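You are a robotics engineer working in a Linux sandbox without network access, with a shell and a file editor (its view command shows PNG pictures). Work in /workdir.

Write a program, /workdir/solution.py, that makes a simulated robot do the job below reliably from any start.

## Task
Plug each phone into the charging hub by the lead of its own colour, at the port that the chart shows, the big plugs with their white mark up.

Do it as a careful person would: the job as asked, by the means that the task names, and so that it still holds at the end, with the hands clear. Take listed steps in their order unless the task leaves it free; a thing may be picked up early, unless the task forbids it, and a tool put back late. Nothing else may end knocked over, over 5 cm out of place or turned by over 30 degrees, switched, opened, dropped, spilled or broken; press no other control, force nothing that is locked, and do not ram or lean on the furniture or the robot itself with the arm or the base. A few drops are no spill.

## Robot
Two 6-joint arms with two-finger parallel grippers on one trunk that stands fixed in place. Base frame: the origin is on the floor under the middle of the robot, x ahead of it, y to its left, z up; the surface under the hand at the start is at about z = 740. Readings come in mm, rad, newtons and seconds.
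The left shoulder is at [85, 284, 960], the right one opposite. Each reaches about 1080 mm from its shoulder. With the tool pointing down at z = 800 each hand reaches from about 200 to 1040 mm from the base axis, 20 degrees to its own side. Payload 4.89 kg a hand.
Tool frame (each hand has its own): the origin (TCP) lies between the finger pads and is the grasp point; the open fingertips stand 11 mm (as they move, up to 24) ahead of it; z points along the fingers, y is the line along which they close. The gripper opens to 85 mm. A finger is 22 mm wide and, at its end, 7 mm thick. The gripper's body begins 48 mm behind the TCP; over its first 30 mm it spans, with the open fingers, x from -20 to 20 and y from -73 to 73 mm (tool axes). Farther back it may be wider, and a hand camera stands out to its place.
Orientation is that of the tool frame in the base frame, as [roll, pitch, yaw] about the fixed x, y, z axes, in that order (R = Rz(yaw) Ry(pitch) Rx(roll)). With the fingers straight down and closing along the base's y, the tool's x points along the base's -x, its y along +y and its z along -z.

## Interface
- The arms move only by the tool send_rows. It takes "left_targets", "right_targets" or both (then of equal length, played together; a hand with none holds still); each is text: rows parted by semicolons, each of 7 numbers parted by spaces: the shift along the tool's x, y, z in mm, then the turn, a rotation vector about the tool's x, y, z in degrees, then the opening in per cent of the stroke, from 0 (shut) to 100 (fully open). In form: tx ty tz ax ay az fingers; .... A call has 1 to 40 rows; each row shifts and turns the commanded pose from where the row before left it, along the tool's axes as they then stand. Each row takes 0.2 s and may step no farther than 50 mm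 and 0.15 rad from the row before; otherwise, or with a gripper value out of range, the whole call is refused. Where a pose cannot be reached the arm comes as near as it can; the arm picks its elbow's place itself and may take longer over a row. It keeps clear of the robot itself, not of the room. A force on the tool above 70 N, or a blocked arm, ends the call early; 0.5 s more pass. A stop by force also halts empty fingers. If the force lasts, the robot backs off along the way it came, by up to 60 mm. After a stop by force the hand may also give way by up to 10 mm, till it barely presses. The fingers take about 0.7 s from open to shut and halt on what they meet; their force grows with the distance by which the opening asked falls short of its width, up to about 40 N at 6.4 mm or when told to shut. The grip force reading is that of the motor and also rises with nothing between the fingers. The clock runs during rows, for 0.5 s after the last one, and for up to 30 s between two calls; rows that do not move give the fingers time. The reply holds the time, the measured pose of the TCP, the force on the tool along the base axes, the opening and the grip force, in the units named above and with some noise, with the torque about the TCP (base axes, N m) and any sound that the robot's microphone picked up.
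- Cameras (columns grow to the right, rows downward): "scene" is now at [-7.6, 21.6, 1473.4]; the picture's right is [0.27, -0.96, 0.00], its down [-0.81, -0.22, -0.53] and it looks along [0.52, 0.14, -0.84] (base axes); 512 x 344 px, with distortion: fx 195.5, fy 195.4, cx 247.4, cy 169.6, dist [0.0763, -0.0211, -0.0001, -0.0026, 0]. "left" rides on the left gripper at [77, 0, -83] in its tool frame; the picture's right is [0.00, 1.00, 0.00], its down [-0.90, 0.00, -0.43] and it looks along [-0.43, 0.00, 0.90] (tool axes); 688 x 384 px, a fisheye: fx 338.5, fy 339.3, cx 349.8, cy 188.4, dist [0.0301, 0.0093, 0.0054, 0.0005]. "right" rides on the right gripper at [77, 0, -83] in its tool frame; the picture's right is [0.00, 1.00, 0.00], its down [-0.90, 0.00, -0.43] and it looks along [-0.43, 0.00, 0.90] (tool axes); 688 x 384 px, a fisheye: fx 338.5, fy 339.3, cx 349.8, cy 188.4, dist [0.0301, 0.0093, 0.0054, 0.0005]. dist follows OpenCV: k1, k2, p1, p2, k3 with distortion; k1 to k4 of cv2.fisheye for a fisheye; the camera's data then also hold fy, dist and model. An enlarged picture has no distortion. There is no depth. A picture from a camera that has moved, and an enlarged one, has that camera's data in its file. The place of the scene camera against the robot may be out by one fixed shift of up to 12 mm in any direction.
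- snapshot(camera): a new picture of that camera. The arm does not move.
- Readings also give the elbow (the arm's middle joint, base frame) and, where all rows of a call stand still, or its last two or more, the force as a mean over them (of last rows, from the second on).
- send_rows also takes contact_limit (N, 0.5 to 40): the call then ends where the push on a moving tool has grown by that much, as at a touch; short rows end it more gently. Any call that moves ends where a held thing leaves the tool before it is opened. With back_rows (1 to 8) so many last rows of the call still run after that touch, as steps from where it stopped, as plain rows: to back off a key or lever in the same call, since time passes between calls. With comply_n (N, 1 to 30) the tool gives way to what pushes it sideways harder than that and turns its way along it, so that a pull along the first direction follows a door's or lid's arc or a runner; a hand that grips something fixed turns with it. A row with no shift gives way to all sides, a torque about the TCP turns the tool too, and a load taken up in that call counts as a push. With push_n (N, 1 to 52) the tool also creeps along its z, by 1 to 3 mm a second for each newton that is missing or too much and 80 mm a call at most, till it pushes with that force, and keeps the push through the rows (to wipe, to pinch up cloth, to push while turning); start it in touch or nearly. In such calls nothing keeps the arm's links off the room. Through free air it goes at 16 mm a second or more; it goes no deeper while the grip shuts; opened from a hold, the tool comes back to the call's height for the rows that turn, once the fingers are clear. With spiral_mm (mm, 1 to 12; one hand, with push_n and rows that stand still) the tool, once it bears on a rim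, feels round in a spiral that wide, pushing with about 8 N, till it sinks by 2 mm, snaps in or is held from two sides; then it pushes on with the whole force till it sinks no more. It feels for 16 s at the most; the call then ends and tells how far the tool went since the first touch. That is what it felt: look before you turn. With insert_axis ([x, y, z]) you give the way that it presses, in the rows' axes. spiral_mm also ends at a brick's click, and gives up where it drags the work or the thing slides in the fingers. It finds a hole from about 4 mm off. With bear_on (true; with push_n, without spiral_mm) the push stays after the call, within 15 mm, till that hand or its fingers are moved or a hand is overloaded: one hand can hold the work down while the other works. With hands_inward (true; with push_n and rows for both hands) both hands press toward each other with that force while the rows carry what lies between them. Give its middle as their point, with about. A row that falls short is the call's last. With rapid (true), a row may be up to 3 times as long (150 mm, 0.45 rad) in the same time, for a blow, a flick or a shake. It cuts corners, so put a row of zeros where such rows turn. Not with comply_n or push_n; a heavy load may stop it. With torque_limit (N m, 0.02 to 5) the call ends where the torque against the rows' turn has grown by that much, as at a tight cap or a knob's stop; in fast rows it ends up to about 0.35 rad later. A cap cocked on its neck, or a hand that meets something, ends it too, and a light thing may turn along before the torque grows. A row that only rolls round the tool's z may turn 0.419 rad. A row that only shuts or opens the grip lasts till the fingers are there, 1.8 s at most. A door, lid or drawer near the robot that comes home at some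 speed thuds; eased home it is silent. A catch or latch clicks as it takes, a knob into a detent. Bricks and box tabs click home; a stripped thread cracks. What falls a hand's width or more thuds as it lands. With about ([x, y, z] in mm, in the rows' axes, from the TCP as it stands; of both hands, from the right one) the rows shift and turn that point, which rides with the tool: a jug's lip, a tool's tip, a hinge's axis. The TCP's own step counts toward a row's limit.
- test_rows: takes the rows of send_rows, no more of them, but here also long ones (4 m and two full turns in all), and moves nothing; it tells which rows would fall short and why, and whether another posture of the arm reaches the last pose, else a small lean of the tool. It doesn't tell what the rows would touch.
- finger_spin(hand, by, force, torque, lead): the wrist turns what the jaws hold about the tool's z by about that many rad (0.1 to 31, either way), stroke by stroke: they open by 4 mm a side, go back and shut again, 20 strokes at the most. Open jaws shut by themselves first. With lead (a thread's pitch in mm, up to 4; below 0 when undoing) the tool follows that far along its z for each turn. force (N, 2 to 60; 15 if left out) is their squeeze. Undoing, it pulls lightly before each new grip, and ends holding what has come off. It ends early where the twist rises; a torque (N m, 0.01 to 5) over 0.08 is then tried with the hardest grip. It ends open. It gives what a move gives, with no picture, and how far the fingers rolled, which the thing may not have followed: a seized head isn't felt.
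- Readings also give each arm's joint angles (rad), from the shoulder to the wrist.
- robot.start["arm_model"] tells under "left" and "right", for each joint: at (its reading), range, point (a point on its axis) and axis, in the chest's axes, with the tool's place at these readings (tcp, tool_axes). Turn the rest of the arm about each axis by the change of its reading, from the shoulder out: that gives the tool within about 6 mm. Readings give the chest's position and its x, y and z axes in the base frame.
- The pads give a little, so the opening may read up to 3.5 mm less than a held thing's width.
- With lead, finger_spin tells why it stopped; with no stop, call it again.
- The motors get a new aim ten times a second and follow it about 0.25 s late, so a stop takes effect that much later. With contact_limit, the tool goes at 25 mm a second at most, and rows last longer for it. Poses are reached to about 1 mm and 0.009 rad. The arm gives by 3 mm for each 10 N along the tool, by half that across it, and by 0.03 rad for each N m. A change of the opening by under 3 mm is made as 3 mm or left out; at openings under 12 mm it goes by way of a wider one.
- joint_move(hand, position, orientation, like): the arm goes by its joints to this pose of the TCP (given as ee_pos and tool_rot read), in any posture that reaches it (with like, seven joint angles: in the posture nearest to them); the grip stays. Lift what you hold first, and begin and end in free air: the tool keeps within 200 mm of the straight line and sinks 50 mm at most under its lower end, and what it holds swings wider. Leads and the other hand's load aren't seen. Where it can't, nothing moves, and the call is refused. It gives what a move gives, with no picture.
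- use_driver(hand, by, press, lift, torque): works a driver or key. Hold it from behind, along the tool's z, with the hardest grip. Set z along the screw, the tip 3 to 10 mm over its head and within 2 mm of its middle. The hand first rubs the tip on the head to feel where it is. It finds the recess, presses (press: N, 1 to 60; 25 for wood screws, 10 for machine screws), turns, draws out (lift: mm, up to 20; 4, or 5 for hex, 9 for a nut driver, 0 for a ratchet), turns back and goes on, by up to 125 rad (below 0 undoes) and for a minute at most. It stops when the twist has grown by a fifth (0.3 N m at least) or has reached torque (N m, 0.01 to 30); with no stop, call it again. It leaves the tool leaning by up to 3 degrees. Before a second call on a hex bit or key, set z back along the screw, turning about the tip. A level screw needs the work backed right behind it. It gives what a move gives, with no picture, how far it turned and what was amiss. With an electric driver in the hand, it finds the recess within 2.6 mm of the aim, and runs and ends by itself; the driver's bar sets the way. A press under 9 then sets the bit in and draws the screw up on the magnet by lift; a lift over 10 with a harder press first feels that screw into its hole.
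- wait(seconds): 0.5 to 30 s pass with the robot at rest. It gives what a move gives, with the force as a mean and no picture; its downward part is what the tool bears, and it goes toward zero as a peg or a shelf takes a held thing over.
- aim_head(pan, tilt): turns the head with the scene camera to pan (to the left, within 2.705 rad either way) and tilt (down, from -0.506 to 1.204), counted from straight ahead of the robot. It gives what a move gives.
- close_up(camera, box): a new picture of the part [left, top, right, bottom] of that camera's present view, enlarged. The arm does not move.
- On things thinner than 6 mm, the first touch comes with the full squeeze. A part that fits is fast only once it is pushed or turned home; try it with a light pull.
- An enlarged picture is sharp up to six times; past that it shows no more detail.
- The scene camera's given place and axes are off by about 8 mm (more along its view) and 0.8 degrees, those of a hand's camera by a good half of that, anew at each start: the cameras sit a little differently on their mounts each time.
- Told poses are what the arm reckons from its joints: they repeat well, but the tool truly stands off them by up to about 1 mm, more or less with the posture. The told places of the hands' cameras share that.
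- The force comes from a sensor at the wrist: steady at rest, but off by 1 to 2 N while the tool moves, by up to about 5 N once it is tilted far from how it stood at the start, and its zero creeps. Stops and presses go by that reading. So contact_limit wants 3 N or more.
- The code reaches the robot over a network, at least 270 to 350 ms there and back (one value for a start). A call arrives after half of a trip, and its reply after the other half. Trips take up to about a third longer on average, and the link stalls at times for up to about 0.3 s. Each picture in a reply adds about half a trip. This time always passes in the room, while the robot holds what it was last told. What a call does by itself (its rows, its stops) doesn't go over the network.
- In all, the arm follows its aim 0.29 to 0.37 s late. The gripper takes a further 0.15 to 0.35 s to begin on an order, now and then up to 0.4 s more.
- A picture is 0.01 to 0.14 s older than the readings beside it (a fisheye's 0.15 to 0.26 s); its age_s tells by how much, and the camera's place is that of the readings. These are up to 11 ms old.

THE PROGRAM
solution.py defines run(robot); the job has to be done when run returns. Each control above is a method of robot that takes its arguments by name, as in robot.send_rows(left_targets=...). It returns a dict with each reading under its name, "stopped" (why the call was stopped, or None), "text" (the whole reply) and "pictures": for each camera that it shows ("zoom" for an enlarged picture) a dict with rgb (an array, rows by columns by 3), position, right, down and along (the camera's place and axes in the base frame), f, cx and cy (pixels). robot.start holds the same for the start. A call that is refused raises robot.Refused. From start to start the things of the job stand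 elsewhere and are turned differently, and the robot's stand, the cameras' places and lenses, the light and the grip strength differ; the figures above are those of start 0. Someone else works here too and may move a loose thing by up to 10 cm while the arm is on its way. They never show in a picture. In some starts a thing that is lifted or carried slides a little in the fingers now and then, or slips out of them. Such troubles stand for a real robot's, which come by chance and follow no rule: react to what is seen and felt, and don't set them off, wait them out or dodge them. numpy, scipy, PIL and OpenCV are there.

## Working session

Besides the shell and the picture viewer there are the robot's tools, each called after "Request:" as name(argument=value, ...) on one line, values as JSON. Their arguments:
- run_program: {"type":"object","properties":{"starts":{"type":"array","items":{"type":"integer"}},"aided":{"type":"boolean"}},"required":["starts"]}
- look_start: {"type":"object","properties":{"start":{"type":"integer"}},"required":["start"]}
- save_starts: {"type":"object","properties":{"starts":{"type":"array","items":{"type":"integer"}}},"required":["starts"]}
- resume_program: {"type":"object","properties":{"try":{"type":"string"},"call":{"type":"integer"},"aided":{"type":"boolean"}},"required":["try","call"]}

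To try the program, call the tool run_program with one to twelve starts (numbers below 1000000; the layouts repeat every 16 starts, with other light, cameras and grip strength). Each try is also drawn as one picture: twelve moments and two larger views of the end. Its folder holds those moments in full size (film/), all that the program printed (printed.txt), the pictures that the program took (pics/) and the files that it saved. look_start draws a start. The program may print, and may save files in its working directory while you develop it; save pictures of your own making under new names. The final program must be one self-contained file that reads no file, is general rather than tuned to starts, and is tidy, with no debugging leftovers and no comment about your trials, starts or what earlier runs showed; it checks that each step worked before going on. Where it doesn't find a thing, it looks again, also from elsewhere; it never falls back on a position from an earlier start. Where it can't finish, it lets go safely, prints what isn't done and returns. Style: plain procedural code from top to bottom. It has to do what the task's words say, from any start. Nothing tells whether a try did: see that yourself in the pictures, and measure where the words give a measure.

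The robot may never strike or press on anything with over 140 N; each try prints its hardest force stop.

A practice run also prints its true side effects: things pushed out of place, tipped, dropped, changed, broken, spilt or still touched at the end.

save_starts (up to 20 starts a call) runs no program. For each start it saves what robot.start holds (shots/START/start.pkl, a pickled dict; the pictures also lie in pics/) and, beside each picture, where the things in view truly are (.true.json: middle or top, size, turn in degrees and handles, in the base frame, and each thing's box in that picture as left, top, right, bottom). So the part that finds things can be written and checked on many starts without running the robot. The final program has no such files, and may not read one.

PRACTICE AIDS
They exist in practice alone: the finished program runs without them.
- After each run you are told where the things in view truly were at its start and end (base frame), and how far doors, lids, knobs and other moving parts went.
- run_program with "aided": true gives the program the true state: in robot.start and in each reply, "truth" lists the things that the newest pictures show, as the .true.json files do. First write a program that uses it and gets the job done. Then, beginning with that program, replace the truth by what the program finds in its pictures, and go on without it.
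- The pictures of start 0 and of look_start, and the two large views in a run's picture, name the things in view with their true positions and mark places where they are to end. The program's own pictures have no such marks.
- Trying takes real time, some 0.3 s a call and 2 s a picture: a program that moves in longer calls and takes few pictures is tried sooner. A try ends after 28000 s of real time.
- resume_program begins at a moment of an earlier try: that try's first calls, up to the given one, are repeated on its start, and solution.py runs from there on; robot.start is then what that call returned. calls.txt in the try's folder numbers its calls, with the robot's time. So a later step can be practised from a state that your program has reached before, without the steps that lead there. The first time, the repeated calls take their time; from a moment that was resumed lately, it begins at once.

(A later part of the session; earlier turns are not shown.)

```bash
cd /workdir && cat src/h_plan.py src/z_dev.py
```

```text
# ---------------------------------------------------------------- the order of work

def finished_cord(job, colour):
    """Roughly where a lead's cord will lie once both of its plugs are in."""
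    big, small = (to_frame(job["row"], job["sockets"][colour, kind][0])[1] for kind in PLUGS)
    share = np.linspace(0, 1, 60)
    depth = 35 + 0.85 * np.sqrt(max(CORD_LENGTH ** 2 - (big - small) ** 2, 0)) / 2 * np.sin(np.pi * share)
    left = big + (small - big) * (share - 0.5 * np.sin(2 * np.pi * share) / (2 * np.pi))
    return from_frame(job["row"], np.c_[-depth, left, 0 * share])


def hindrance(job, first, second):
    """How hard it makes it to get at the big plugs if one lead is done before another."""
    plane, grid, labels, _ = job["map"]
    cost = 0.0
    for colour, cord, reach in ((first, from_frame(plane, grid[labels == LABEL[second]]), 21), (second, finished_cord(job, first), 32)):
        if (colour, "big") in job["loose"]:
            gaps = np.linalg.norm((cord - job["loose"][colour, "big"][0])[:, :2], axis=1)
            cost += 1 / (1 + (gaps.min(initial=1000) / reach) ** 6)
    return cost


def next_lead(job):
    """The colour to work on, or None. A lead that is begun is finished first, unless it has long given trouble."""
    plane, grid, labels, _ = job["map"]
    colours = [colour for colour in COLOURS if (colour, "small") in job["sockets"] and loose_kinds(job, colour)
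               and job["tries"][colour] < MOST_TRIES and (labels == LABEL[colour]).sum() > 100]
    on_top = cords_on_top(labels)
    costs = {pair: hindrance(job, *pair) + 0.6 * (pair[::-1] in on_top) for pair in permutations(colours, 2)}
    urgency = {colour: 10 * (len(loose_kinds(job, colour)) == 1) - 15 * (job["tries"][colour] // 8) for colour in colours}
    order = min(permutations(colours), key=lambda order: sum(costs[pair] for pair in combinations(order, 2))
                + sum(place * urgency[colour] for place, colour in enumerate(order)))
    return order[0] if order else None


def next_part(job, colour):
    """Where to take a lead and where that is, or None: by the plug that is to go in next, unless that keeps failing."""
    kinds, options = loose_kinds(job, colour), []
    for kind in PLUGS:
        plug = colour, kind
        if plug in job["seated"]:
            options.append((3.5, plug, seated_pose(job["sockets"][plug], kind)))
        elif plug in job["loose"]:
            options.append((0 if kind == kinds[0] else 1.5, plug, job["loose"][plug]))
            cord = len(kinds) == 2 and clear_cord(job, plug)
            if cord:
                options.append((3.4 + cord[0] / 100, (colour, "cord to " + kind), cord[1]))
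    return min(options, key=lambda option: option[0] + job["faults"][option[1]])[1:] if options else None


def check_seated(job):
    """Look again at the seated plugs that the work since may have pulled at."""
    job["heard"].discard("pop")
    for plug in sorted(job["unchecked"], key=lambda plug: (job["seated"][plug] != job["working"], job["sockets"][plug][0][1])):
        hand = job["seated"].pop(plug)
        if is_seated(job, hand, plug):
            job["seated"][plug] = hand
    job["unchecked"] = set()


def plug_all(job):
    hand = "right"
    while True:
        if "pop" in job["heard"] or len(job["seated"]) == len(job["sockets"]):
            check_seated(job)
        if len(job["seated"]) == len(job["sockets"]):
            return
        for _ in SURVEY_SHIFTS:
            survey(job, hand)
            colour = next_lead(job)
            if colour and all((colour, kind) in job["loose"] for kind in loose_kinds(job, colour)):
                break
            job["searches"] += 1
        if colour is None:
            check_seated(job)
            return
        job["tries"][colour] += 1
        step = next_part(job, colour)
        if step:
            job["faults"][step[0]] += 1
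            hand = handle(job, *step)


def run(robot):
    job = new_job(robot)
    try:
        for hand in HANDS:
            park(job, hand)
        find_hub(job)
        for hand in HANDS:
            glyphs = calibrate(job, hand)
        find_phones(job)
        park(job, job["working"])
        find_ports(job, glyphs)
        plug_all(job)
    except (Stuck, robot.Refused) as reason:
        print("Stopped:", reason)
        if job["working"]:
            let_go(job, job["working"])
    if job["working"]:
        park(job, job["working"])
    missing = [f"{kind} {colour}" for colour in COLOURS for kind in PLUGS if (colour, kind) not in job["seated"]]
    print("Not plugged in: " + ", ".join(missing) if missing else "All ten plugs are in.")

# ================= development tail
import time as _time, pickle as _pickle, traceback as _tb
np.set_printoptions(precision=1, suppress=True, linewidth=200)
_LOG = open("dev.txt", "w")
_J = {}
def _p(*a):
    t = _J["job"]["readings"]["time"] if "job" in _J else 0
    print("%6.1f" % t, *a, file=_LOG, flush=True)
def _fmt(x):
    if isinstance(x, tuple) and len(x) == 2 and isinstance(x[1], np.ndarray) and x[1].shape == (3, 3):
        ax = x[1] if x[1][2, 2] > -0.3 or x[1][1, 1] < 0 else FINGERS_DOWN @ x[1]
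        p = x[0] if abs(x[0][2]) < 100 or "job" not in _J else to_frame(_J["job"]["row"], x[0])
        return "<%s %s>" % (p, np.array(angles_of(ax)))
    if isinstance(x, dict):
        return "{..}" if "rgb" in x or "robot" in x else "{" + ", ".join("%s:%s" % (_fmt(k), _fmt(v)) for k, v in x.items()) + "}"
    if isinstance(x, (tuple, list)):
        return "(" + " ".join(_fmt(i) for i in x) + ")"
    if isinstance(x, float):
        return "%.2f" % x
    if isinstance(x, np.ndarray) and x.size > 12:
        return "[..]"
    return str(x)
def _wrap(name, pre=False):
    if name not in globals():
        return
    f = globals()[name]
    def g(*a, **k):
        if pre:
            _p(">>", name, _fmt(a[1:]))
        r = f(*a, **k)
        _p("  ", name, _fmt([x for x in a if isinstance(x, str) or isinstance(x, tuple) and isinstance(x[0], str)]), "->", _fmt(r))
        return r
    globals()[name] = g
for _n in ("measure_socket", "inspect", "grip", "carry", "held_pose", "push_home", "choose_hold", "is_seated", "see_in_socket", "plug_in", "hang", "pay_out", "can_reach"):
    _wrap(_n)
for _n in ("lay_down", "handle", "press_home"):
    _wrap(_n, True)
_move = move
def move(job, hand, goals, opening=None, **k):
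    r = _move(job, hand, goals, opening, **k)
    R = job["readings"]
    if k.get("contact_limit", 0) > 9 or r or opening == 0 or k.get("step", 40) == 6:
        t = tool_pose(R, hand)
        _p("       mv", hand[0], to_frame(job["row"], t[0]), "err", (t[0] - goals[-1][0]) if goals else "", "F", np.array(R[hand + "_ft_force"]), "w", R[hand + "_width"], k.get("contact_limit"), (r or "").replace("the force on the tool changed by as much as was asked; the commanded pose now lies on the row's line, as far along as the tool got", "limit")[:90], [l for l in R["text"].splitlines() if l.startswith("heard")] or "")
    elif "heard" in R["text"]:
        _p("       heard", [l for l in R["text"].splitlines() if l.startswith("heard")])
    return r
_new_job = new_job
def new_job(robot):
    _J["job"] = _new_job(robot)
    _J["n"] = 0; _J["views"] = []
    return _J["job"]
_enlarge = enlarge
def enlarge(job, camera, box):
    v = _enlarge(job, camera, box)
    _J["views"].append({"cam": camera, "told": v["told"], "pose": v["pose"], "f": v["f"], "centre": v["centre"], "time": job["readings"]["time"],
                        "tool": None if camera == "scene" else tool_pose(job["readings"], camera), "width": job["readings"].get(camera + "_width")})
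    _p("       pic", len(_J["views"]) - 1)
    return v
_calibrate = calibrate
def calibrate(job, hand):
    r = _calibrate(job, hand)
    _p("calibrated", hand, np.round(job["mount"][hand], 2).tolist(), job["row"][0], "%.2f" % angles_of(job["row"][1])[0])
    return r
_survey = survey
def survey(job, *a, **k):
    r = _survey(job, *a, **k)
    plane, grid, lab = job["map"][:3]
    im = np.array([[40, 40, 40], [0, 0, 255], [0, 140, 255], [0, 255, 255], [255, 80, 0], [255, 0, 160]], np.uint8)[lab]
    h, w = (np.array(lab.shape) - 1) // 2
    for plug, p in job["loose"].items():
        px = [(int(w - a[1]), int(h - a[0])) for a in to_frame(plane, [p[0], p[0] + p[1][:, 0] * 25])]
        cv2.line(im, px[0], px[1], (255, 255, 255), 1); cv2.putText(im, plug[1][0].upper(), (px[0][0] + 10, px[0][1]), 0, .5, (255, 255, 255))
    for plug in job["seated"]:
        a = to_frame(plane, job["sockets"][plug][0])
        cv2.putText(im, plug[0][0].upper(), (int(w - a[1]) - 5, 14), 0, .5, (255, 255, 255))
    cv2.putText(im, "%d t=%.0f" % (_J["n"], job["readings"]["time"]), (5, im.shape[0] - 8), 0, .7, (255, 255, 255), 2)
    cv2.imwrite("map_%02d.png" % _J["n"], im)
    _p("survey", _J["n"], " ".join("%s.%s%s" % (k[0][:3], k[1][0], np.r_[to_frame(job["row"], p[0])[:2], angles_of(p[1])[0]].round().astype(int)) for k, p in job["loose"].items()))
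    _pickle.dump({k: job[k] for k in ("row", "sockets", "map", "loose", "seated", "tries", "faults") if k != "map"} | {"map": (plane, None, *job["map"][2:])}, open("state_%02d.pkl" % _J["n"], "wb"))
    _J["n"] += 1
    return r
_way_to_socket, _way_to_rest = way_to_socket, way_to_rest
def way_to_socket(*a):
    way = _way_to_socket(*a)
    _p("expect far", _fmt(landing(way)))
    return way
def way_to_rest(*a):
    way, end = _way_to_rest(*a)
    x, y, yaw = LOOPS[a[-1][1]][2]
    _p("expect far", _fmt(nudged(way, [x, y, 0, 0, 0, yaw])), "end", _fmt(end))
    return way, end
_run = run
def run(robot):
    try:
        _run(robot)
    except Exception:
        _p(_tb.format_exc()); print(_tb.format_exc()[-600:])
    job = _J["job"]
    survey(job, "right")
    park(job, "right")
    _pickle.dump({"views": _J["views"], **{k: job[k] for k in ("row", "sockets", "mount", "measured", "camera")}}, open("dev.pkl", "wb"))
    print("time", job["readings"]["time"], "seated", len(job["seated"]), "tries", {k[:3]: v for k, v in job["tries"].items() if v > 2})
```

```bash
cd /workdir && cat src/f_find.py
```

```text
# ---------------------------------------------------------------- finding the loose plugs

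def seated_pose(socket, kind):
    return nudged(socket, [-PLUGS[kind]["half"][0], 0, 0, 0, 0, 0])


def short_of_home(socket, kind, pose):
    """How far a plug that stands in the socket has still to go; None if it is not in the socket."""
    offset, axes = chained(inverse(seated_pose(socket, kind)), pose)
    inside = -offset[0] < PLUGS[kind]["tongue"] and np.linalg.norm(offset[1:]) < 3 and axes.trace() > 2.9
    return -offset[0] if inside else None


def loose_kinds(job, colour):
    return [kind for kind in PLUGS if (colour, kind) not in job["seated"]]


def mate_of(plug):
    return plug[0], MATE[plug[1]]


def survey(job, hand):
    """Map the leads on the mat from above, and note where the loose plugs lie."""
    row = job["row"]
    plane, grid = nudged(row, [-175, -30, 4.5, 0, 0, 0]), grid_of(190, 470, 1.0)
    labels, free, white = (np.zeros(grid.shape[:2], np.uint8) for _ in range(3))
    fixed = [from_frame(row, box_corners([1, -420, 0], [150, 420, PHONE_TOP + 2]))]
    fixed += [from_frame(seated_pose(job["sockets"][plug], plug[1]), box_corners([-18, -11, -6], [14, 11, 6]))
              for plug in job["seated"]]
    aside = SURVEY_SHIFTS[job["searches"] % len(SURVEY_SHIFTS)]
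    put_camera(job, hand, from_frame(row, [-170, 30 * SIDE[hand] - 20, 450]) + aside, pitch=-15)
    for left in (290, -290, 0):
        view = look(job, hand, from_frame(plane, [0, left, 0]), 215)
        for piece in fixed:
            cv2.fillConvexPoly(view["labels"], cv2.convexHull(np.int32(project(view, piece))), 0)
        pale = np.uint8(view["rgb"].min(axis=2) > 0.7 * view["rgb"].max(axis=2))
        for whole, image in ((labels, view["labels"]), (free, view["mat"]), (white, pale)):
            part, covered = flattened(view, image, plane, grid)
            whole[covered] = part[covered]
    job["map"] = plane, grid, labels, cv2.morphologyEx(free, cv2.MORPH_CLOSE, np.ones((3, 3)))
    known, job["loose"] = job["loose"], {}
    for colour in COLOURS:
        kinds = loose_kinds(job, colour)
        spots = spot_plugs(labels, colour, plane, grid, len(kinds) + 2) if kinds else []
        spots.sort(key=lambda spot: 0.2 * sum(np.linalg.norm(spot[1][0] - miss) < 15 for miss in job["missed"]) - spot[0])
        poses = [pose for _, pose in spots[:len(kinds)]]
        likeness = np.zeros((len(poses), len(kinds)))
        for (i, pose), (j, kind) in product(enumerate(poses), enumerate(kinds)):
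            x, y, _ = np.moveaxis(abs(to_frame(pose, from_frame(plane, grid))), -1, 0)
            marked = white[(x < 7) & (y < 6)].sum() > 15
            stayed = (colour, kind) in known and np.linalg.norm((known[colour, kind][0] - pose[0])[:2]) < 15
            likeness[i, j] = 2 * (marked == (kind == "big")) + 3 * stayed
        for i, j in zip(*linear_sum_assignment(-likeness)):
            job["loose"][colour, kinds[j]] = poses[i]
    for plug in job["pushed"] - {*job["seated"], *job["loose"]}:
        job["loose"][plug] = seated_pose(job["sockets"][plug], plug[1])


def inspect(job, hand, colour, near):
    """Look closely at the plug near a pose. Gives its kind, its pose and a wider view from above, or None."""
    across = near[1][:, 1] * (1 if near[1][:, 1] @ [-1, 0.3 * SIDE[hand], 0] > 0 else -1)
    put_camera(job, hand, near[0] + 200 * UP, pitch=-14)
    above, around = look(job, hand, near[0], 50), look(job, hand, from_frame(near, [-45, 0, 0]), 115)
    for aside in (100 * across, -80 * across, -90 * near[1][:, 0]):
        put_camera(job, hand, near[0] + 190 * UP + aside, pitch=-14 - max(aside[0], 0) / 8)
        found = measure_plug([above, look(job, hand, near[0], 50)], colour, loose_kinds(job, colour), near[0])
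        if found:
            return *found, around
    job["missed"].append(near[0])
    return None


def socket_of(job, hand, plug):
    return job["measured"].get((hand, plug), job["sockets"][plug])


def see_in_socket(job, hand, plug):
    """The pose of a plug that is seen in its socket, and by how much it stands out; or None."""
    (colour, kind), socket = plug, socket_of(job, hand, plug)
    home = seated_pose(socket, kind)
    face = from_frame(socket, box_corners([-0.5, -40, -10], [50, 40, 10]))
    for aside in (0, 45, -45):
        put_camera(job, hand, from_frame(home, [-12, aside, 175]), pitch=-10)
        view = look(job, hand, from_frame(home, [-6, 0, 0]), 36)
        outline = outline_near(view, colour, home[0], [face])
        pose, explained = fit_plug([view], [outline], kind, home, [3, 2, 1, 2, 2, 3]) if len(outline) > 40 else (None, 0)
        if explained > 30:
            short = short_of_home(socket, kind, pose)
            if short is None or kind == "big" and not mark_shows(view, pose):
                return None
            return pose, max(bare_tongue(view, kind, pose), short - 1.2)
    return None


# ---------------------------------------------------------------- where to take hold and where to lay down

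def hits_row(job, hold, opening):
    """Whether the fingers or the links above them would meet the hub, a phone or a seated plug."""
    below = max(SOCKET_HEIGHT - to_frame(job["row"], hold[0])[2], 0)
    links = from_frame(level(hold), grid_of(12, opening / 2 + 12 + 0.5 * below, 2.0))
    fingers = from_frame(level(hold), grid_of(12, opening / 2 + 8 + 0.3 * below, 2.0))
    return to_frame(job["row"], links)[..., 0].max() > -1 or any(
        (abs(to_frame(job["sockets"][plug], fingers)[..., :2]) < [34, 9]).all(axis=-1).any() for plug in job["seated"])


def body_holds(kind, pose):
    """Ways to take a plug by its body: by its sides, or by its faces where it stands on edge."""
    yaw, pitch, roll = angles_of(pose[1])
    on_edge = ON_EDGE < abs(roll) < 180 - ON_EDGE
    turn = 90 * np.sign(roll) if on_edge else 180 * round(roll / 180)
    lean = np.clip(roll - turn, -12, 12) * (abs(roll - turn) > 5)
    axes = axes_of(yaw, np.clip(pitch, -25, 25), lean)
    span = 2 * abs(to_frame((pose[0], axes), from_frame(pose, plug_pieces(kind)[0]))).max(axis=0)
    ready = turn == 0 and abs(pitch) < 30
    return [{"pose": (from_frame(pose, [along, 0, 0]), axes), "opening": span[1] + play, "depth": span[2] / 2 + 2.5,
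             "width": 2 * PLUGS[kind]["half"][2 if on_edge else 1], "turn": turn, "back": -along, "ready": ready and -9 < along < 0}
            for alongs in ((-GRIP_BACK[kind], -4.5, -6.5, -8.5), (2, -12, 7, -16, 12, 16))
            for play in (7, 4.5) for along in alongs]


def cord_holds(job, strand):
    return [{"pose": place, "opening": 14.0, "depth": to_frame(job["row"], place[0])[2] + 3, "width": None, "turn": 0,
             "back": 25 + 4 * i, "ready": False} for i, (place, shows) in enumerate(strand[:-4]) if shows]


def choose_hold(job, part, pose, view):
    """The best way to take a lead at or behind a pose, with no other cord under or between the fingers; or None."""
    colour, kind = part
    itself = np.zeros_like(view["labels"])
    for piece in plug_pieces(kind)[:2] if kind in PLUGS else ():
        cv2.fillConvexPoly(itself, cv2.convexHull(np.int32(project(view, from_frame(pose, piece)))), 1)
    itself = cv2.dilate(itself, np.ones((2 * int(1.5 / pixel_size(view, pose[0])) + 1,) * 2)) & (view["labels"] == LABEL[colour])
    grid = grid_of(100, 100, 0.5) - [55, 0, 0]
    labels, _ = flattened(view, np.where(itself, 0, view["labels"]).astype(np.uint8), level(pose), grid)
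    points, own = from_frame(level(pose), grid[labels > 0]), labels[labels > 0] == LABEL[colour]
    strand = follow_cord(points[own], 0.25, pose, 130)
    on_strand = cdist(points, [from_frame(level(pose), [-21, 0, 0])] + [place[0] for place, _ in strand]).min(axis=1) < 5
    others = points[~(own & on_strand)]
    ahead, aside, _ = to_frame(level(pose), others).T
    holds = (body_holds(kind, pose) if kind in PLUGS else []) + cord_holds(job, strand)
    for hold in holds:
        x, y, _ = to_frame(level(hold["pose"]), others).T
        covered = (abs(x) < FINGER_WIDTH / 2 + 1) & (abs(y) < hold["opening"] / 2 + FINGER_THICKNESS + 0.5)
        hold["clutter"] = (max(covered.sum() / 4 - 6, 0) + 0.05 * max(hold["back"] - 60, 0)
                           + 12 * sum(np.linalg.norm(hold["pose"][0] - spot) < 5 for spot in job["refused"])
                           + 1000 * (hits_row(job, hold["pose"], hold["opening"]) or not in_reach(hold["pose"][0])))
        over = (x > 0) & (ahead < 26) & (abs(aside) < 11)
        hold["back_out"] = min(34 - ahead[over].min(), 50) if kind in PLUGS and over.sum() > 20 else 0.0
    return min((hold for hold in holds if hold["clutter"] < MOST_CLUTTER), key=lambda hold: hold["clutter"], default=None)


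def clear_room(job, colour):
    """For each point of the map, how far it lies from the mat's edge and from all leads but the one of this colour."""
    _, _, labels, free = job["map"]
    own = cv2.dilate(np.uint8(labels == LABEL[colour]), np.ones((9, 9))) & np.isin(labels, (0, LABEL[colour]))
    return cv2.distanceTransform(np.pad(free | own, 1), cv2.DIST_L2, 5)[1:-1, 1:-1]


def room_at(job, room, pose, half):
    """The least room along a line through a pose."""
    plane, grid = job["map"][:2]
    pixels = grid[0, 0, :2] - to_frame(plane, from_frame(pose, np.outer([-1, -0.5, 0, 0.5, 1], [half, 0, 0])))[:, :2]
    return map_coordinates(room, pixels.T, order=1).min()


def clear_cord(job, plug):
    """A pose on a plug's cord with a clear stretch behind it, near the middle of the cord; and its cost. Or None."""
    plane, grid, labels, _ = job["map"]
    room, points = clear_room(job, plug[0]), from_frame(plane, grid[labels == LABEL[plug[0]]])
    strand = follow_cord(points, 1.0, job["loose"][plug], 330)
    places = [(abs(25 + 4 * i - CORD_LENGTH / 2) / 3 - min(room_at(job, room, pose, 10), 22)
               + 20 * sum(np.linalg.norm(pose[0] - spot) < 45 for spot in job["missed"]), nudged(pose, [30, 0, -2, 0, 0, 0]))
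              for i, (pose, shows) in enumerate(strand) if shows and in_reach(pose[0]) and abs(heading_of(job, pose)) < 110]
    return min(places, key=lambda place: place[0], default=None)


def heading_of(job, pose):
    return angles_of(job["row"][1].T @ pose[1])[0]


def bearing(job, start, end):
    x, y, _ = (end - start) @ job["row"][1]
    return np.degrees(np.arctan2(y, x))


def cord_root(socket):
    """Where the cord of a seated plug begins to bend, and which way it runs there."""
    return nudged(socket, [-60, 0, -SOCKET_HEIGHT, 0, 0, 180])


def mat_points(job, step):
    return [from_frame(job["row"], [x, y, 4]) for x in range(-268, -79, step) for y in range(-440, 381, step)]


def pick_cost(job, room, plug, pose):
    """How hard it will be to take a plug up from this pose and bring it to its socket."""
    reach = min(max(strain(hand, pose[0]) + 0.08, strain(hand, job["sockets"][plug][0])) for hand in HANDS)
    x, clearance = to_frame(job["row"], pose[0])[0], room_at(job, room, pose, 24)
    return (2000 * max(reach - 1, 0) + 10 * max(34 - clearance, 0) + max(50 - clearance, 0)
            + 2 * max(-225 - x, x + 85, 0) + 8 * max(abs(heading_of(job, pose)) - 105, 0))


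def free_place(job, hand, plug, root):
    """A clear place for a held plug to which its cord runs from a root the way it curls by itself; or None."""
    room, curl, places = clear_room(job, plug[0]), CURL[plug[1]], []
    for point in mat_points(job, 10):
        direction, distance = bearing(job, root[0], point), np.linalg.norm(point - root[0])
        bend = curl * wrapped(heading_of(job, root) - direction)
        if 25 < bend < 90 and 250 < distance + bend < 350 and strain(hand, point) < 0.97:
            place = point, job["row"][1] @ axes_of(direction - curl * min(bend, 50))
            places.append((pick_cost(job, room, plug, place) + 0.3 * abs(distance + bend - 310), place))
    return min(places, key=lambda place: place[0], default=(0, None))[1]


def landing(way):
    """Where the small plug comes to lie when a lead that hangs from its big plug is laid along a way."""
    return from_frame(way, [-62, -27, 0]), way[1] @ axes_of(195)


def ways_for(job, hand, yaws):
    """Poses on the mat over which this hand can begin to lay a hanging lead, with x the way it is laid."""
    for way in product(mat_points(job, 12), [job["row"][1] @ axes_of(yaw) for yaw in yaws]):
        start, end = from_frame(way, [[0, 0, HANG_HEIGHT], [PAY_OUT, 0, HANGING_LENGTH - PAY_OUT]])
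        if max(strain(hand, start), strain(hand, end)) < 1 and to_frame(job["row"], end)[0] > -290:
            yield way


def way_to_socket(job, hand, colour):
    """The way along which to lay a lead whose big plug is on its way to the hub."""
    room, root = clear_room(job, colour), cord_root(job["sockets"][colour, "big"])[0]

    def cost(way):
        far = landing(way)
        span, bend = np.linalg.norm(far[0] - root), heading_of(job, way) - bearing(job, far[0], root)
        misfit = 6 * max(abs(span - 270) - 30, 0) + 4 * max(abs(bend - 28) - 18, 0) + 0.2 * abs(span - 265) + 0.2 * abs(bend - 20)
        return misfit + (pick_cost(job, room, (colour, "small"), far) if misfit < 400 else 3000)

    return min(ways_for(job, hand, (45, 60, 75, 90, 110)), key=cost)


def way_to_rest(job, hand, part):
    """The way along which to lay a lead into a loop that has the mark up, and the place for the held part."""
    room, (yaws, *loop), plans = clear_room(job, part[0]), LOOPS[part[1]], []
    loop = [(np.array([x, y, 0.0]), axes_of(yaw)) for x, y, yaw in loop]
    for way in ways_for(job, hand, yaws):
        end, big, *others = (chained(way, pose) for pose in loop)
        x, y, _ = to_frame(job["row"], [pose[0] for pose in (end, big, *others)]).T
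        cost = 6 * np.maximum(abs(x + 185) - [65, 95, 95, 100], 0).sum() + 10 * np.maximum(abs(y + 35) - 370, 0).sum()
        cost += 4000 * max(strain(hand, end[0]) - 0.97, 0)
        plans.append((cost + (pick_cost(job, room, (part[0], "big"), big) if cost < 300 else 3000), way, end))
    return min(plans, key=lambda plan: plan[0])[1:]
```

```bash
cd /workdir && cat x8.py; ls runs/032_start0; for s in 0 10 16 26 32 42 48 58; do echo == $s; grep -i "on top\|HANG" runs/032_start$s/dev.txt | head; done
```

```text
# ================= experiment: separating woven leads
import os as _os
START = int(_os.getcwd().split("start")[-1])
VARIANT = ("drag", "pitch", "bounce", "drag")[START // 16 % 4]
WHICH = START // 64 % 2
def hang(job, hand):
    start = job["aim"][hand]
    flat = level((start[0], start[1] @ FINGERS_DOWN))[1]
    axes = flat @ FINGERS_DOWN
    x, y, _ = to_frame(job["row"], start[0])
    stop = move(job, hand, [raised(start, start[0][2] + 50)], step=20, contact_limit=LIFT_FORCE)
    if VARIANT == "drag":
        side = 1 if START // 16 % 4 == 0 else -1
        y = float(np.clip(y + side * 330, -330, 400))
        yaw = 70 * side
        axes = axes_of(yaw) @ FINGERS_DOWN
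        _p("drag", move(job, hand, [(from_frame(job["row"], [-70, y, 85]), axes)], step=20, contact_limit=LIFT_FORCE))
        y -= side * 100
    top = from_frame(job["row"], [-130, y, HANG_HEIGHT])
    if VARIANT == "pitch":
        tilted = flat @ axes_of(pitch=55) @ FINGERS_DOWN
        _p("pitch", move(job, hand, [(start[0] + 130 * UP, tilted), (top, tilted)], step=20, contact_limit=LIFT_FORCE))
    stop = move(job, hand, [(top, axes)], step=20, contact_limit=LIFT_FORCE)
    if VARIANT == "bounce":
        move(job, hand, [(top + UP * dz, axes) for dz in (45, 0) * 6], step=49, rest=8)
    pic(job, "top")
    _p("HANG", VARIANT, stop)
    return True
def pic(job, name):
    r = job["robot"].close_up(camera="scene", box=[126, 20, 386, 230])["pictures"]["zoom"]["rgb"][..., ::-1].copy()
    cv2.putText(r, "%d %s" % (START, VARIANT), (5, r.shape[0] - 20), 0, 1.2, (0, 255, 255), 2)
    cv2.imwrite("film_%s.png" % name, r)
def plug_in(job, hand, plug, held, socket):
    carry(job, hand, tool_for(plug, held, socket, -14))
    pic(job, "z")
    raise Stuck("enough")
def plug_all(job):
    survey(job, "right")
    job["robot"].aim_head(pan=0.15, tilt=1.0)
    _p("on top", cords_on_top(job["map"][2]))
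    part = {0: ("orange", "red"), 10: ("red", "blue")}[START % 16][WHICH], "big"
    handle(job, part, job["loose"][part])
def survey(job, hand, _s=survey):
    if "map" not in job:
        _s(job, hand)
calls.txt
dev.pkl
dev.txt
film
film.png
film_top.png
film_z.png
map_00.png
pics
printed.txt
solution.py
state_00.pkl
== 0
  78.3 on top {('orange', 'red'), ('red', 'orange')}
 157.0 HANG drag None
== 10
  74.5 on top {('red', 'orange'), ('blue', 'red'), ('red', 'blue')}
 136.8 HANG drag out of reach
== 16
  85.8 on top {('orange', 'red'), ('red', 'orange')}
 152.7 HANG pitch None
== 26
  80.9 on top {('blue', 'red'), ('red', 'blue'), ('red', 'orange')}
 141.6 HANG pitch None
== 32
  84.1 on top {('orange', 'red'), ('red', 'orange')}
 152.2 HANG bounce None
== 42
  78.5 on top {('blue', 'red'), ('red', 'orange'), ('red', 'blue')}
 139.9 HANG bounce None
== 48
  80.9 on top {('orange', 'red'), ('red', 'orange')}
 162.1 HANG drag None
== 58
  75.5 on top {('red', 'orange'), ('red', 'blue'), ('blue', 'red')}
 147.8 HANG drag None
```

```bash
cd /workdir && cat src/b_see.py
```

```text
# ---------------------------------------------------------------- pictures

def camera_pose(picture):
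    left, _, right = np.linalg.svd(np.array([picture[k] for k in ("right", "down", "along")]).T)
    return np.array(picture["position"], float), left @ right


def view_of(picture, mount):
    """An enlarged picture with its colours evened out and its camera's pose."""
    told = camera_pose(picture)
    rgb = picture["rgb"].astype(np.float32) / 255
    rgb += np.maximum(rgb - HIGHLIGHT, 0)
    hue, saturation, value = cv2.split(cv2.cvtColor(rgb, cv2.COLOR_RGB2HSV))
    mat = (hue > 100) & (hue < 175) & (saturation > 0.12) & (value > 0.12)
    tint = np.median(rgb[mat], axis=0) if mat.mean() > 0.08 else 0.6 * MAT_TINT
    rgb *= np.clip(MAT_TINT * tint[1] / tint, 0.88, 1.12)
    return {"rgb": rgb, "labels": colour_labels(rgb, tint[1]), "mat": np.uint8(mat), "told": told, "pose": nudged(told, mount),
            "f": picture["f"], "centre": np.array([picture["cx"], picture["cy"]])}


def colour_labels(rgb, mat_brightness):
    """The colour of lead that each pixel has, or 0. What is much brighter than the mat may look paler."""
    hue, saturation, value = cv2.split(cv2.cvtColor(cv2.GaussianBlur(rgb, (0, 0), 0.7), cv2.COLOR_RGB2HSV))
    hue = np.where(hue > 330, hue - 360, hue)
    paling = np.interp(value / mat_brightness, [1.15, 1.4], [1.0, 0.7])
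    labels = np.zeros(hue.shape, np.uint8)
    for name, (low, high, least) in COLOURS.items():
        mask = (hue >= low) & (hue < high) & (saturation > least * paling) & (value * saturation > 0.09)
        labels[binary_opening(mask, np.ones((2, 2)))] = LABEL[name]
    return labels


def project(view, points):
    local = to_frame(view["pose"], points)
    return local[..., :2] / np.maximum(local[..., 2:], 1.0) * view["f"] + view["centre"]


def pixel_size(view, point):
    return np.linalg.norm(point - view["pose"][0]) / view["f"]


def flattened(view, image, plane, grid):
    """The image as it lies on a plane, and where the view covers that plane."""
    pixels = project(view, from_frame(plane, grid)).astype(np.float32)
    size = np.array(image.shape[1::-1])
    covered = ((pixels >= 0) & (pixels <= size - 1)).all(axis=-1)
    mode = cv2.INTER_NEAREST if image.dtype == np.uint8 else cv2.INTER_LINEAR
    return cv2.remap(image, pixels[..., 0], pixels[..., 1], mode), covered


def crossing(views, points):
    """The point where the cameras' rays through these points meet, and by how much they miss it."""
    origins = [view["pose"][0] for view in views]
    across = [np.eye(3) - np.outer(unit(p - o), unit(p - o)) for o, p in zip(origins, points)]
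    point = np.linalg.solve(sum(across), sum(a @ o for a, o in zip(across, origins)))
    return point, max(np.linalg.norm(a @ (point - o)) for a, o in zip(across, origins))


def best_match(image, pattern):
    """Best correlation of the pattern, and its offset (up, left) from the image's middle in pixels."""
    grain = np.indices(image.shape).sum(axis=0) % 2 * 0.02
    scores = cv2.matchTemplate(np.float32(image + grain), np.float32(pattern), cv2.TM_CCOEFF_NORMED)
    peak = np.array(np.unravel_index(np.argmax(scores), scores.shape))
    offset = (np.array(scores.shape) - 1) / 2 - peak
    for axis, line in enumerate((scores[:, peak[1]], scores[peak[0], :])):
        if 0 < peak[axis] < len(line) - 1:
            before, top, after = line[peak[axis] - 1:peak[axis] + 2]
            offset[axis] -= 0.5 * (before - after) / min(before - 2 * top + after, -1e-9)
    return float(scores.max()), offset


def find_pattern(view, image, plane, reach, yaws, pattern, step):
    """Slide and turn a pattern over a plane. Gives the best score and the pattern's pose."""
    grid = grid_of(*((np.array(pattern.shape) - 1) / 2 * step + reach), step)
    best = -1.0, plane
    for yaw in yaws:
        turned = nudged(plane, [0, 0, 0, 0, 0, yaw])
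        score, offset = best_match(flattened(view, image, turned, grid)[0], pattern)
        if score > best[0]:
            best = score, (from_frame(turned, [*(offset * step), 0]), turned[1])
    return best


# ---------------------------------------------------------------- hub, phones and chart

def find_digits(view, plane, reach, yaws):
    """Pose of the row of five white numbers on the hub's black top, or None."""
    x, y, _ = np.moveaxis(grid_of(18, 92, 2.0), -1, 0)
    pattern = (abs(x) < 12) & (abs((y + PORT_PITCH / 2) % PORT_PITCH - PORT_PITCH / 2) < 8) & (abs(y) < 85)
    white = view["rgb"].min(axis=2)
    blur = 2.5 / pixel_size(view, plane[0])
    pattern = cv2.GaussianBlur(pattern.astype(np.float32), (0, 0), 1.2)
    score, pose = find_pattern(view, cv2.GaussianBlur(white, (0, 0), blur), plane, np.array(reach), yaws, pattern, 2.0)
    return pose if score > 0.62 else None


def glyph_of(mask):
    box = mask[rows.min():rows.max() + 1, columns.min():columns.max() + 1].astype(np.float32)
    glyph = cv2.GaussianBlur(cv2.resize(box, (20, 28), interpolation=cv2.INTER_AREA), (0, 0), 1.0).ravel()
    return unit(glyph - glyph.mean())


def hub_digits(view, plane):
    """Middle, foot and shape of each number on the hub, from left to right; None unless all five show."""
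    grid = grid_of(17, 92, 0.2)
    white, covered = flattened(view, view["rgb"].min(axis=2), plane, grid)
    bright = white > np.percentile(white[covered], [30, 95]).mean()
    _, parts, stats, _ = cv2.connectedComponentsWithStats(bright.astype(np.uint8))
    inside = cv2.erode(covered.astype(np.uint8), np.ones((5, 5)), borderValue=0) > 0
    digits = []
    for part in np.argsort(stats[:, 0]):
        mask = parts == part
        if part and 100 < stats[part, 4] * 0.04 < 400 and inside[mask].all():
            middle = grid[mask].mean(axis=0)
            foot = [grid[mask][:, 0].min(), middle[1], 0]
            digits.append((from_frame(plane, middle), from_frame(plane, foot), glyph_of(mask)))
    return digits if len(digits) == 5 else None


def fit_mount(views, sightings):
    """The camera's error on its mount that makes all views agree on where the five numbers are."""
    pixels = [project(view, points) for view, points in zip(views, sightings)]

    def misfit(x):
        points = x[6:].reshape(5, 3)
        errors = [x[:3] / 50, x[3:6] / 5, [3 * (np.linalg.norm(points[0] - points[4]) - DIGITS_SPAN)]]
        for view, seen in zip(views, pixels):
            moved = dict(view, pose=nudged(view["told"], x[:6]))
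            errors.append((project(moved, points) - seen).ravel() * pixel_size(view, points[2]))
        return np.concatenate(errors)

    fit = least_squares(misfit, np.r_[np.zeros(6), np.mean(sightings, axis=0).ravel()], method="lm")
    return fit.x[:6], fit.x[6:].reshape(5, 3), float(np.sqrt(np.mean(fit.fun ** 2)))


def find_phone(view, colour, row):
    """Pose of the socket in the near end of the phone with a rim of this colour, or None."""
    mask = (view["labels"] == LABEL[colour]).astype(np.float32)
    plane = nudged(row, [PHONE_HALF[0], 0, PHONE_TOP, 0, 0, 0])
    stages = (2.0, 2.0, (70, 430), range(-12, 13, 6)), (0.5, 1.0, (6, 6), np.arange(-4, 4.1, 0.5))
    for step, blur, reach, yaws in stages:
        x, y, _ = np.moveaxis(abs(grid_of(PHONE_HALF[0] + 6, PHONE_HALF[1] + 6, step)), -1, 0)
        depth = np.hypot(np.maximum(x - PHONE_HALF[0] + 11, 0), np.maximum(y - PHONE_HALF[1] + 11, 0)) - 11
        pattern = np.exp(-0.5 * ((depth + 1.5) / (1 + blur)) ** 2)
        sigma = blur / pixel_size(view, plane[0])
        score, plane = find_pattern(view, cv2.GaussianBlur(mask, (0, 0), sigma), plane, np.array(reach), yaws, pattern, step)
    if score < 0.55:
        return None
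    return nudged(plane, [-PHONE_HALF[0], 0, SOCKET_HEIGHT - PHONE_TOP, 0, 0, 0])


def find_rim(view, socket, kind, reach):
    """Where the light rim of an empty socket appears on the socket's face, or None."""
    half_y, half_z = PLUGS[kind]["rim"]
    z, y, _ = np.moveaxis(abs(grid_of(half_z + 1.5, half_y + 1.5, 0.1)), -1, 0)
    pattern = np.exp(-0.5 * (np.maximum(y - half_y, z - half_z) / 0.4) ** 2)
    face = socket[0], socket[1][:, [2, 1, 0]] * [1, 1, -1]
    white = view["rgb"].min(axis=2)
    size = 2 * int(1.2 / pixel_size(view, socket[0])) + 1
    lines = cv2.morphologyEx(white, cv2.MORPH_TOPHAT, np.ones((size, size)))
    score, pose = find_pattern(view, lines, face, np.array([reach, reach]), [0], pattern, 0.1)
    return pose[0] if score > 0.5 else None


def chart_lines(view):
    """The two ends of the chart's straight line of each colour, or None."""
    rgb = cv2.GaussianBlur(view["rgb"], (0, 0), 1.0)
    ink = rgb / np.maximum(cv2.morphologyEx(rgb, cv2.MORPH_CLOSE, np.ones((21, 21))), 0.05)
    _, parts = cv2.connectedComponents(np.uint8(np.ptp(ink, axis=2) > 0.2))
    white, lines = rgb.min(axis=2), []
    for part in np.flatnonzero(np.bincount(parts.ravel())[1:] > 60) + 1:
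        points = np.argwhere(parts == part)[:, ::-1]
        middle = points.mean(axis=0)
        _, spread, directions = np.linalg.svd(points - middle, full_matrices=False)
        along = (points - middle) @ directions[0]
        beside = middle + np.outer([-0.1, 0.1], directions[1]) * np.ptp(along)
        if spread[0] > 8 * spread[1] and map_coordinates(white, beside.T[::-1], order=1).min() > 0.75 * np.percentile(white, 90):
            hue = cv2.cvtColor(ink[parts == part].mean(axis=0)[None, None], cv2.COLOR_RGB2HSV)[0, 0, 0]
            lines.append((np.ptp(along), hue, middle + np.outer([along.min(), along.max()], directions[0])))
    lines = sorted(lines, key=lambda line: -line[0])[:len(COLOURS)]
    if len(lines) < len(COLOURS) or lines[-1][0] < 0.8 * lines[0][0]:
        return None
    misfits = np.array([[wrapped(hue - (low + high) / 2) ** 2 for _, hue, _ in lines] for low, high, _ in COLOURS.values()])
    return [lines[i][2] for i in linear_sum_assignment(misfits)[1]]


def read_chart(view, glyphs):
    """For each colour, which of the hub's numbers ends its line of the chart; None if unsure."""
    lines = chart_lines(view)
    if lines is None:
        return None
    up = np.sign(view["pose"][1][2, 1])
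    lines = np.array([line[np.argsort(-up * line[:, 0])] for line in lines])
    column = np.linalg.svd(lines[:, 1] - lines[:, 1].mean(axis=0))[2][0]
    column *= -up * np.sign(column[1])
    grey = view["rgb"].mean(axis=2)
    likeness = []
    for start, end in lines:
        right, down = (end - start) / 300, column * np.linalg.norm(end - start) / 300
        strip = cv2.warpAffine(grey, np.c_[right, down, end - 55 * down], (400, 110),
                               flags=cv2.INTER_CUBIC | cv2.WARP_INVERSE_MAP, borderMode=cv2.BORDER_REPLICATE)
        ink = strip < np.percentile(strip[:, 20:250], [4, 80]).mean()
        _, parts, stats, _ = cv2.connectedComponentsWithStats(ink.astype(np.uint8))
        letters = [i for i, (left, top, width, height, area) in enumerate(stats)
                   if area > 350 and width > 22 and 40 < height < 85 and 0 < top < 110 - height and left + width < 400]
        if len(letters) < 3:
            return None
        likeness.append(np.array(glyphs) @ glyph_of(parts == max(letters, key=lambda i: stats[i, 0])))
    likeness = np.array(likeness)
    rows, ports = linear_sum_assignment(-likeness)
    if (likeness.argmax(axis=1) != ports).any() or likeness[rows, ports].min() < 0.6:
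        return None
    return dict(zip(COLOURS, ports))
```

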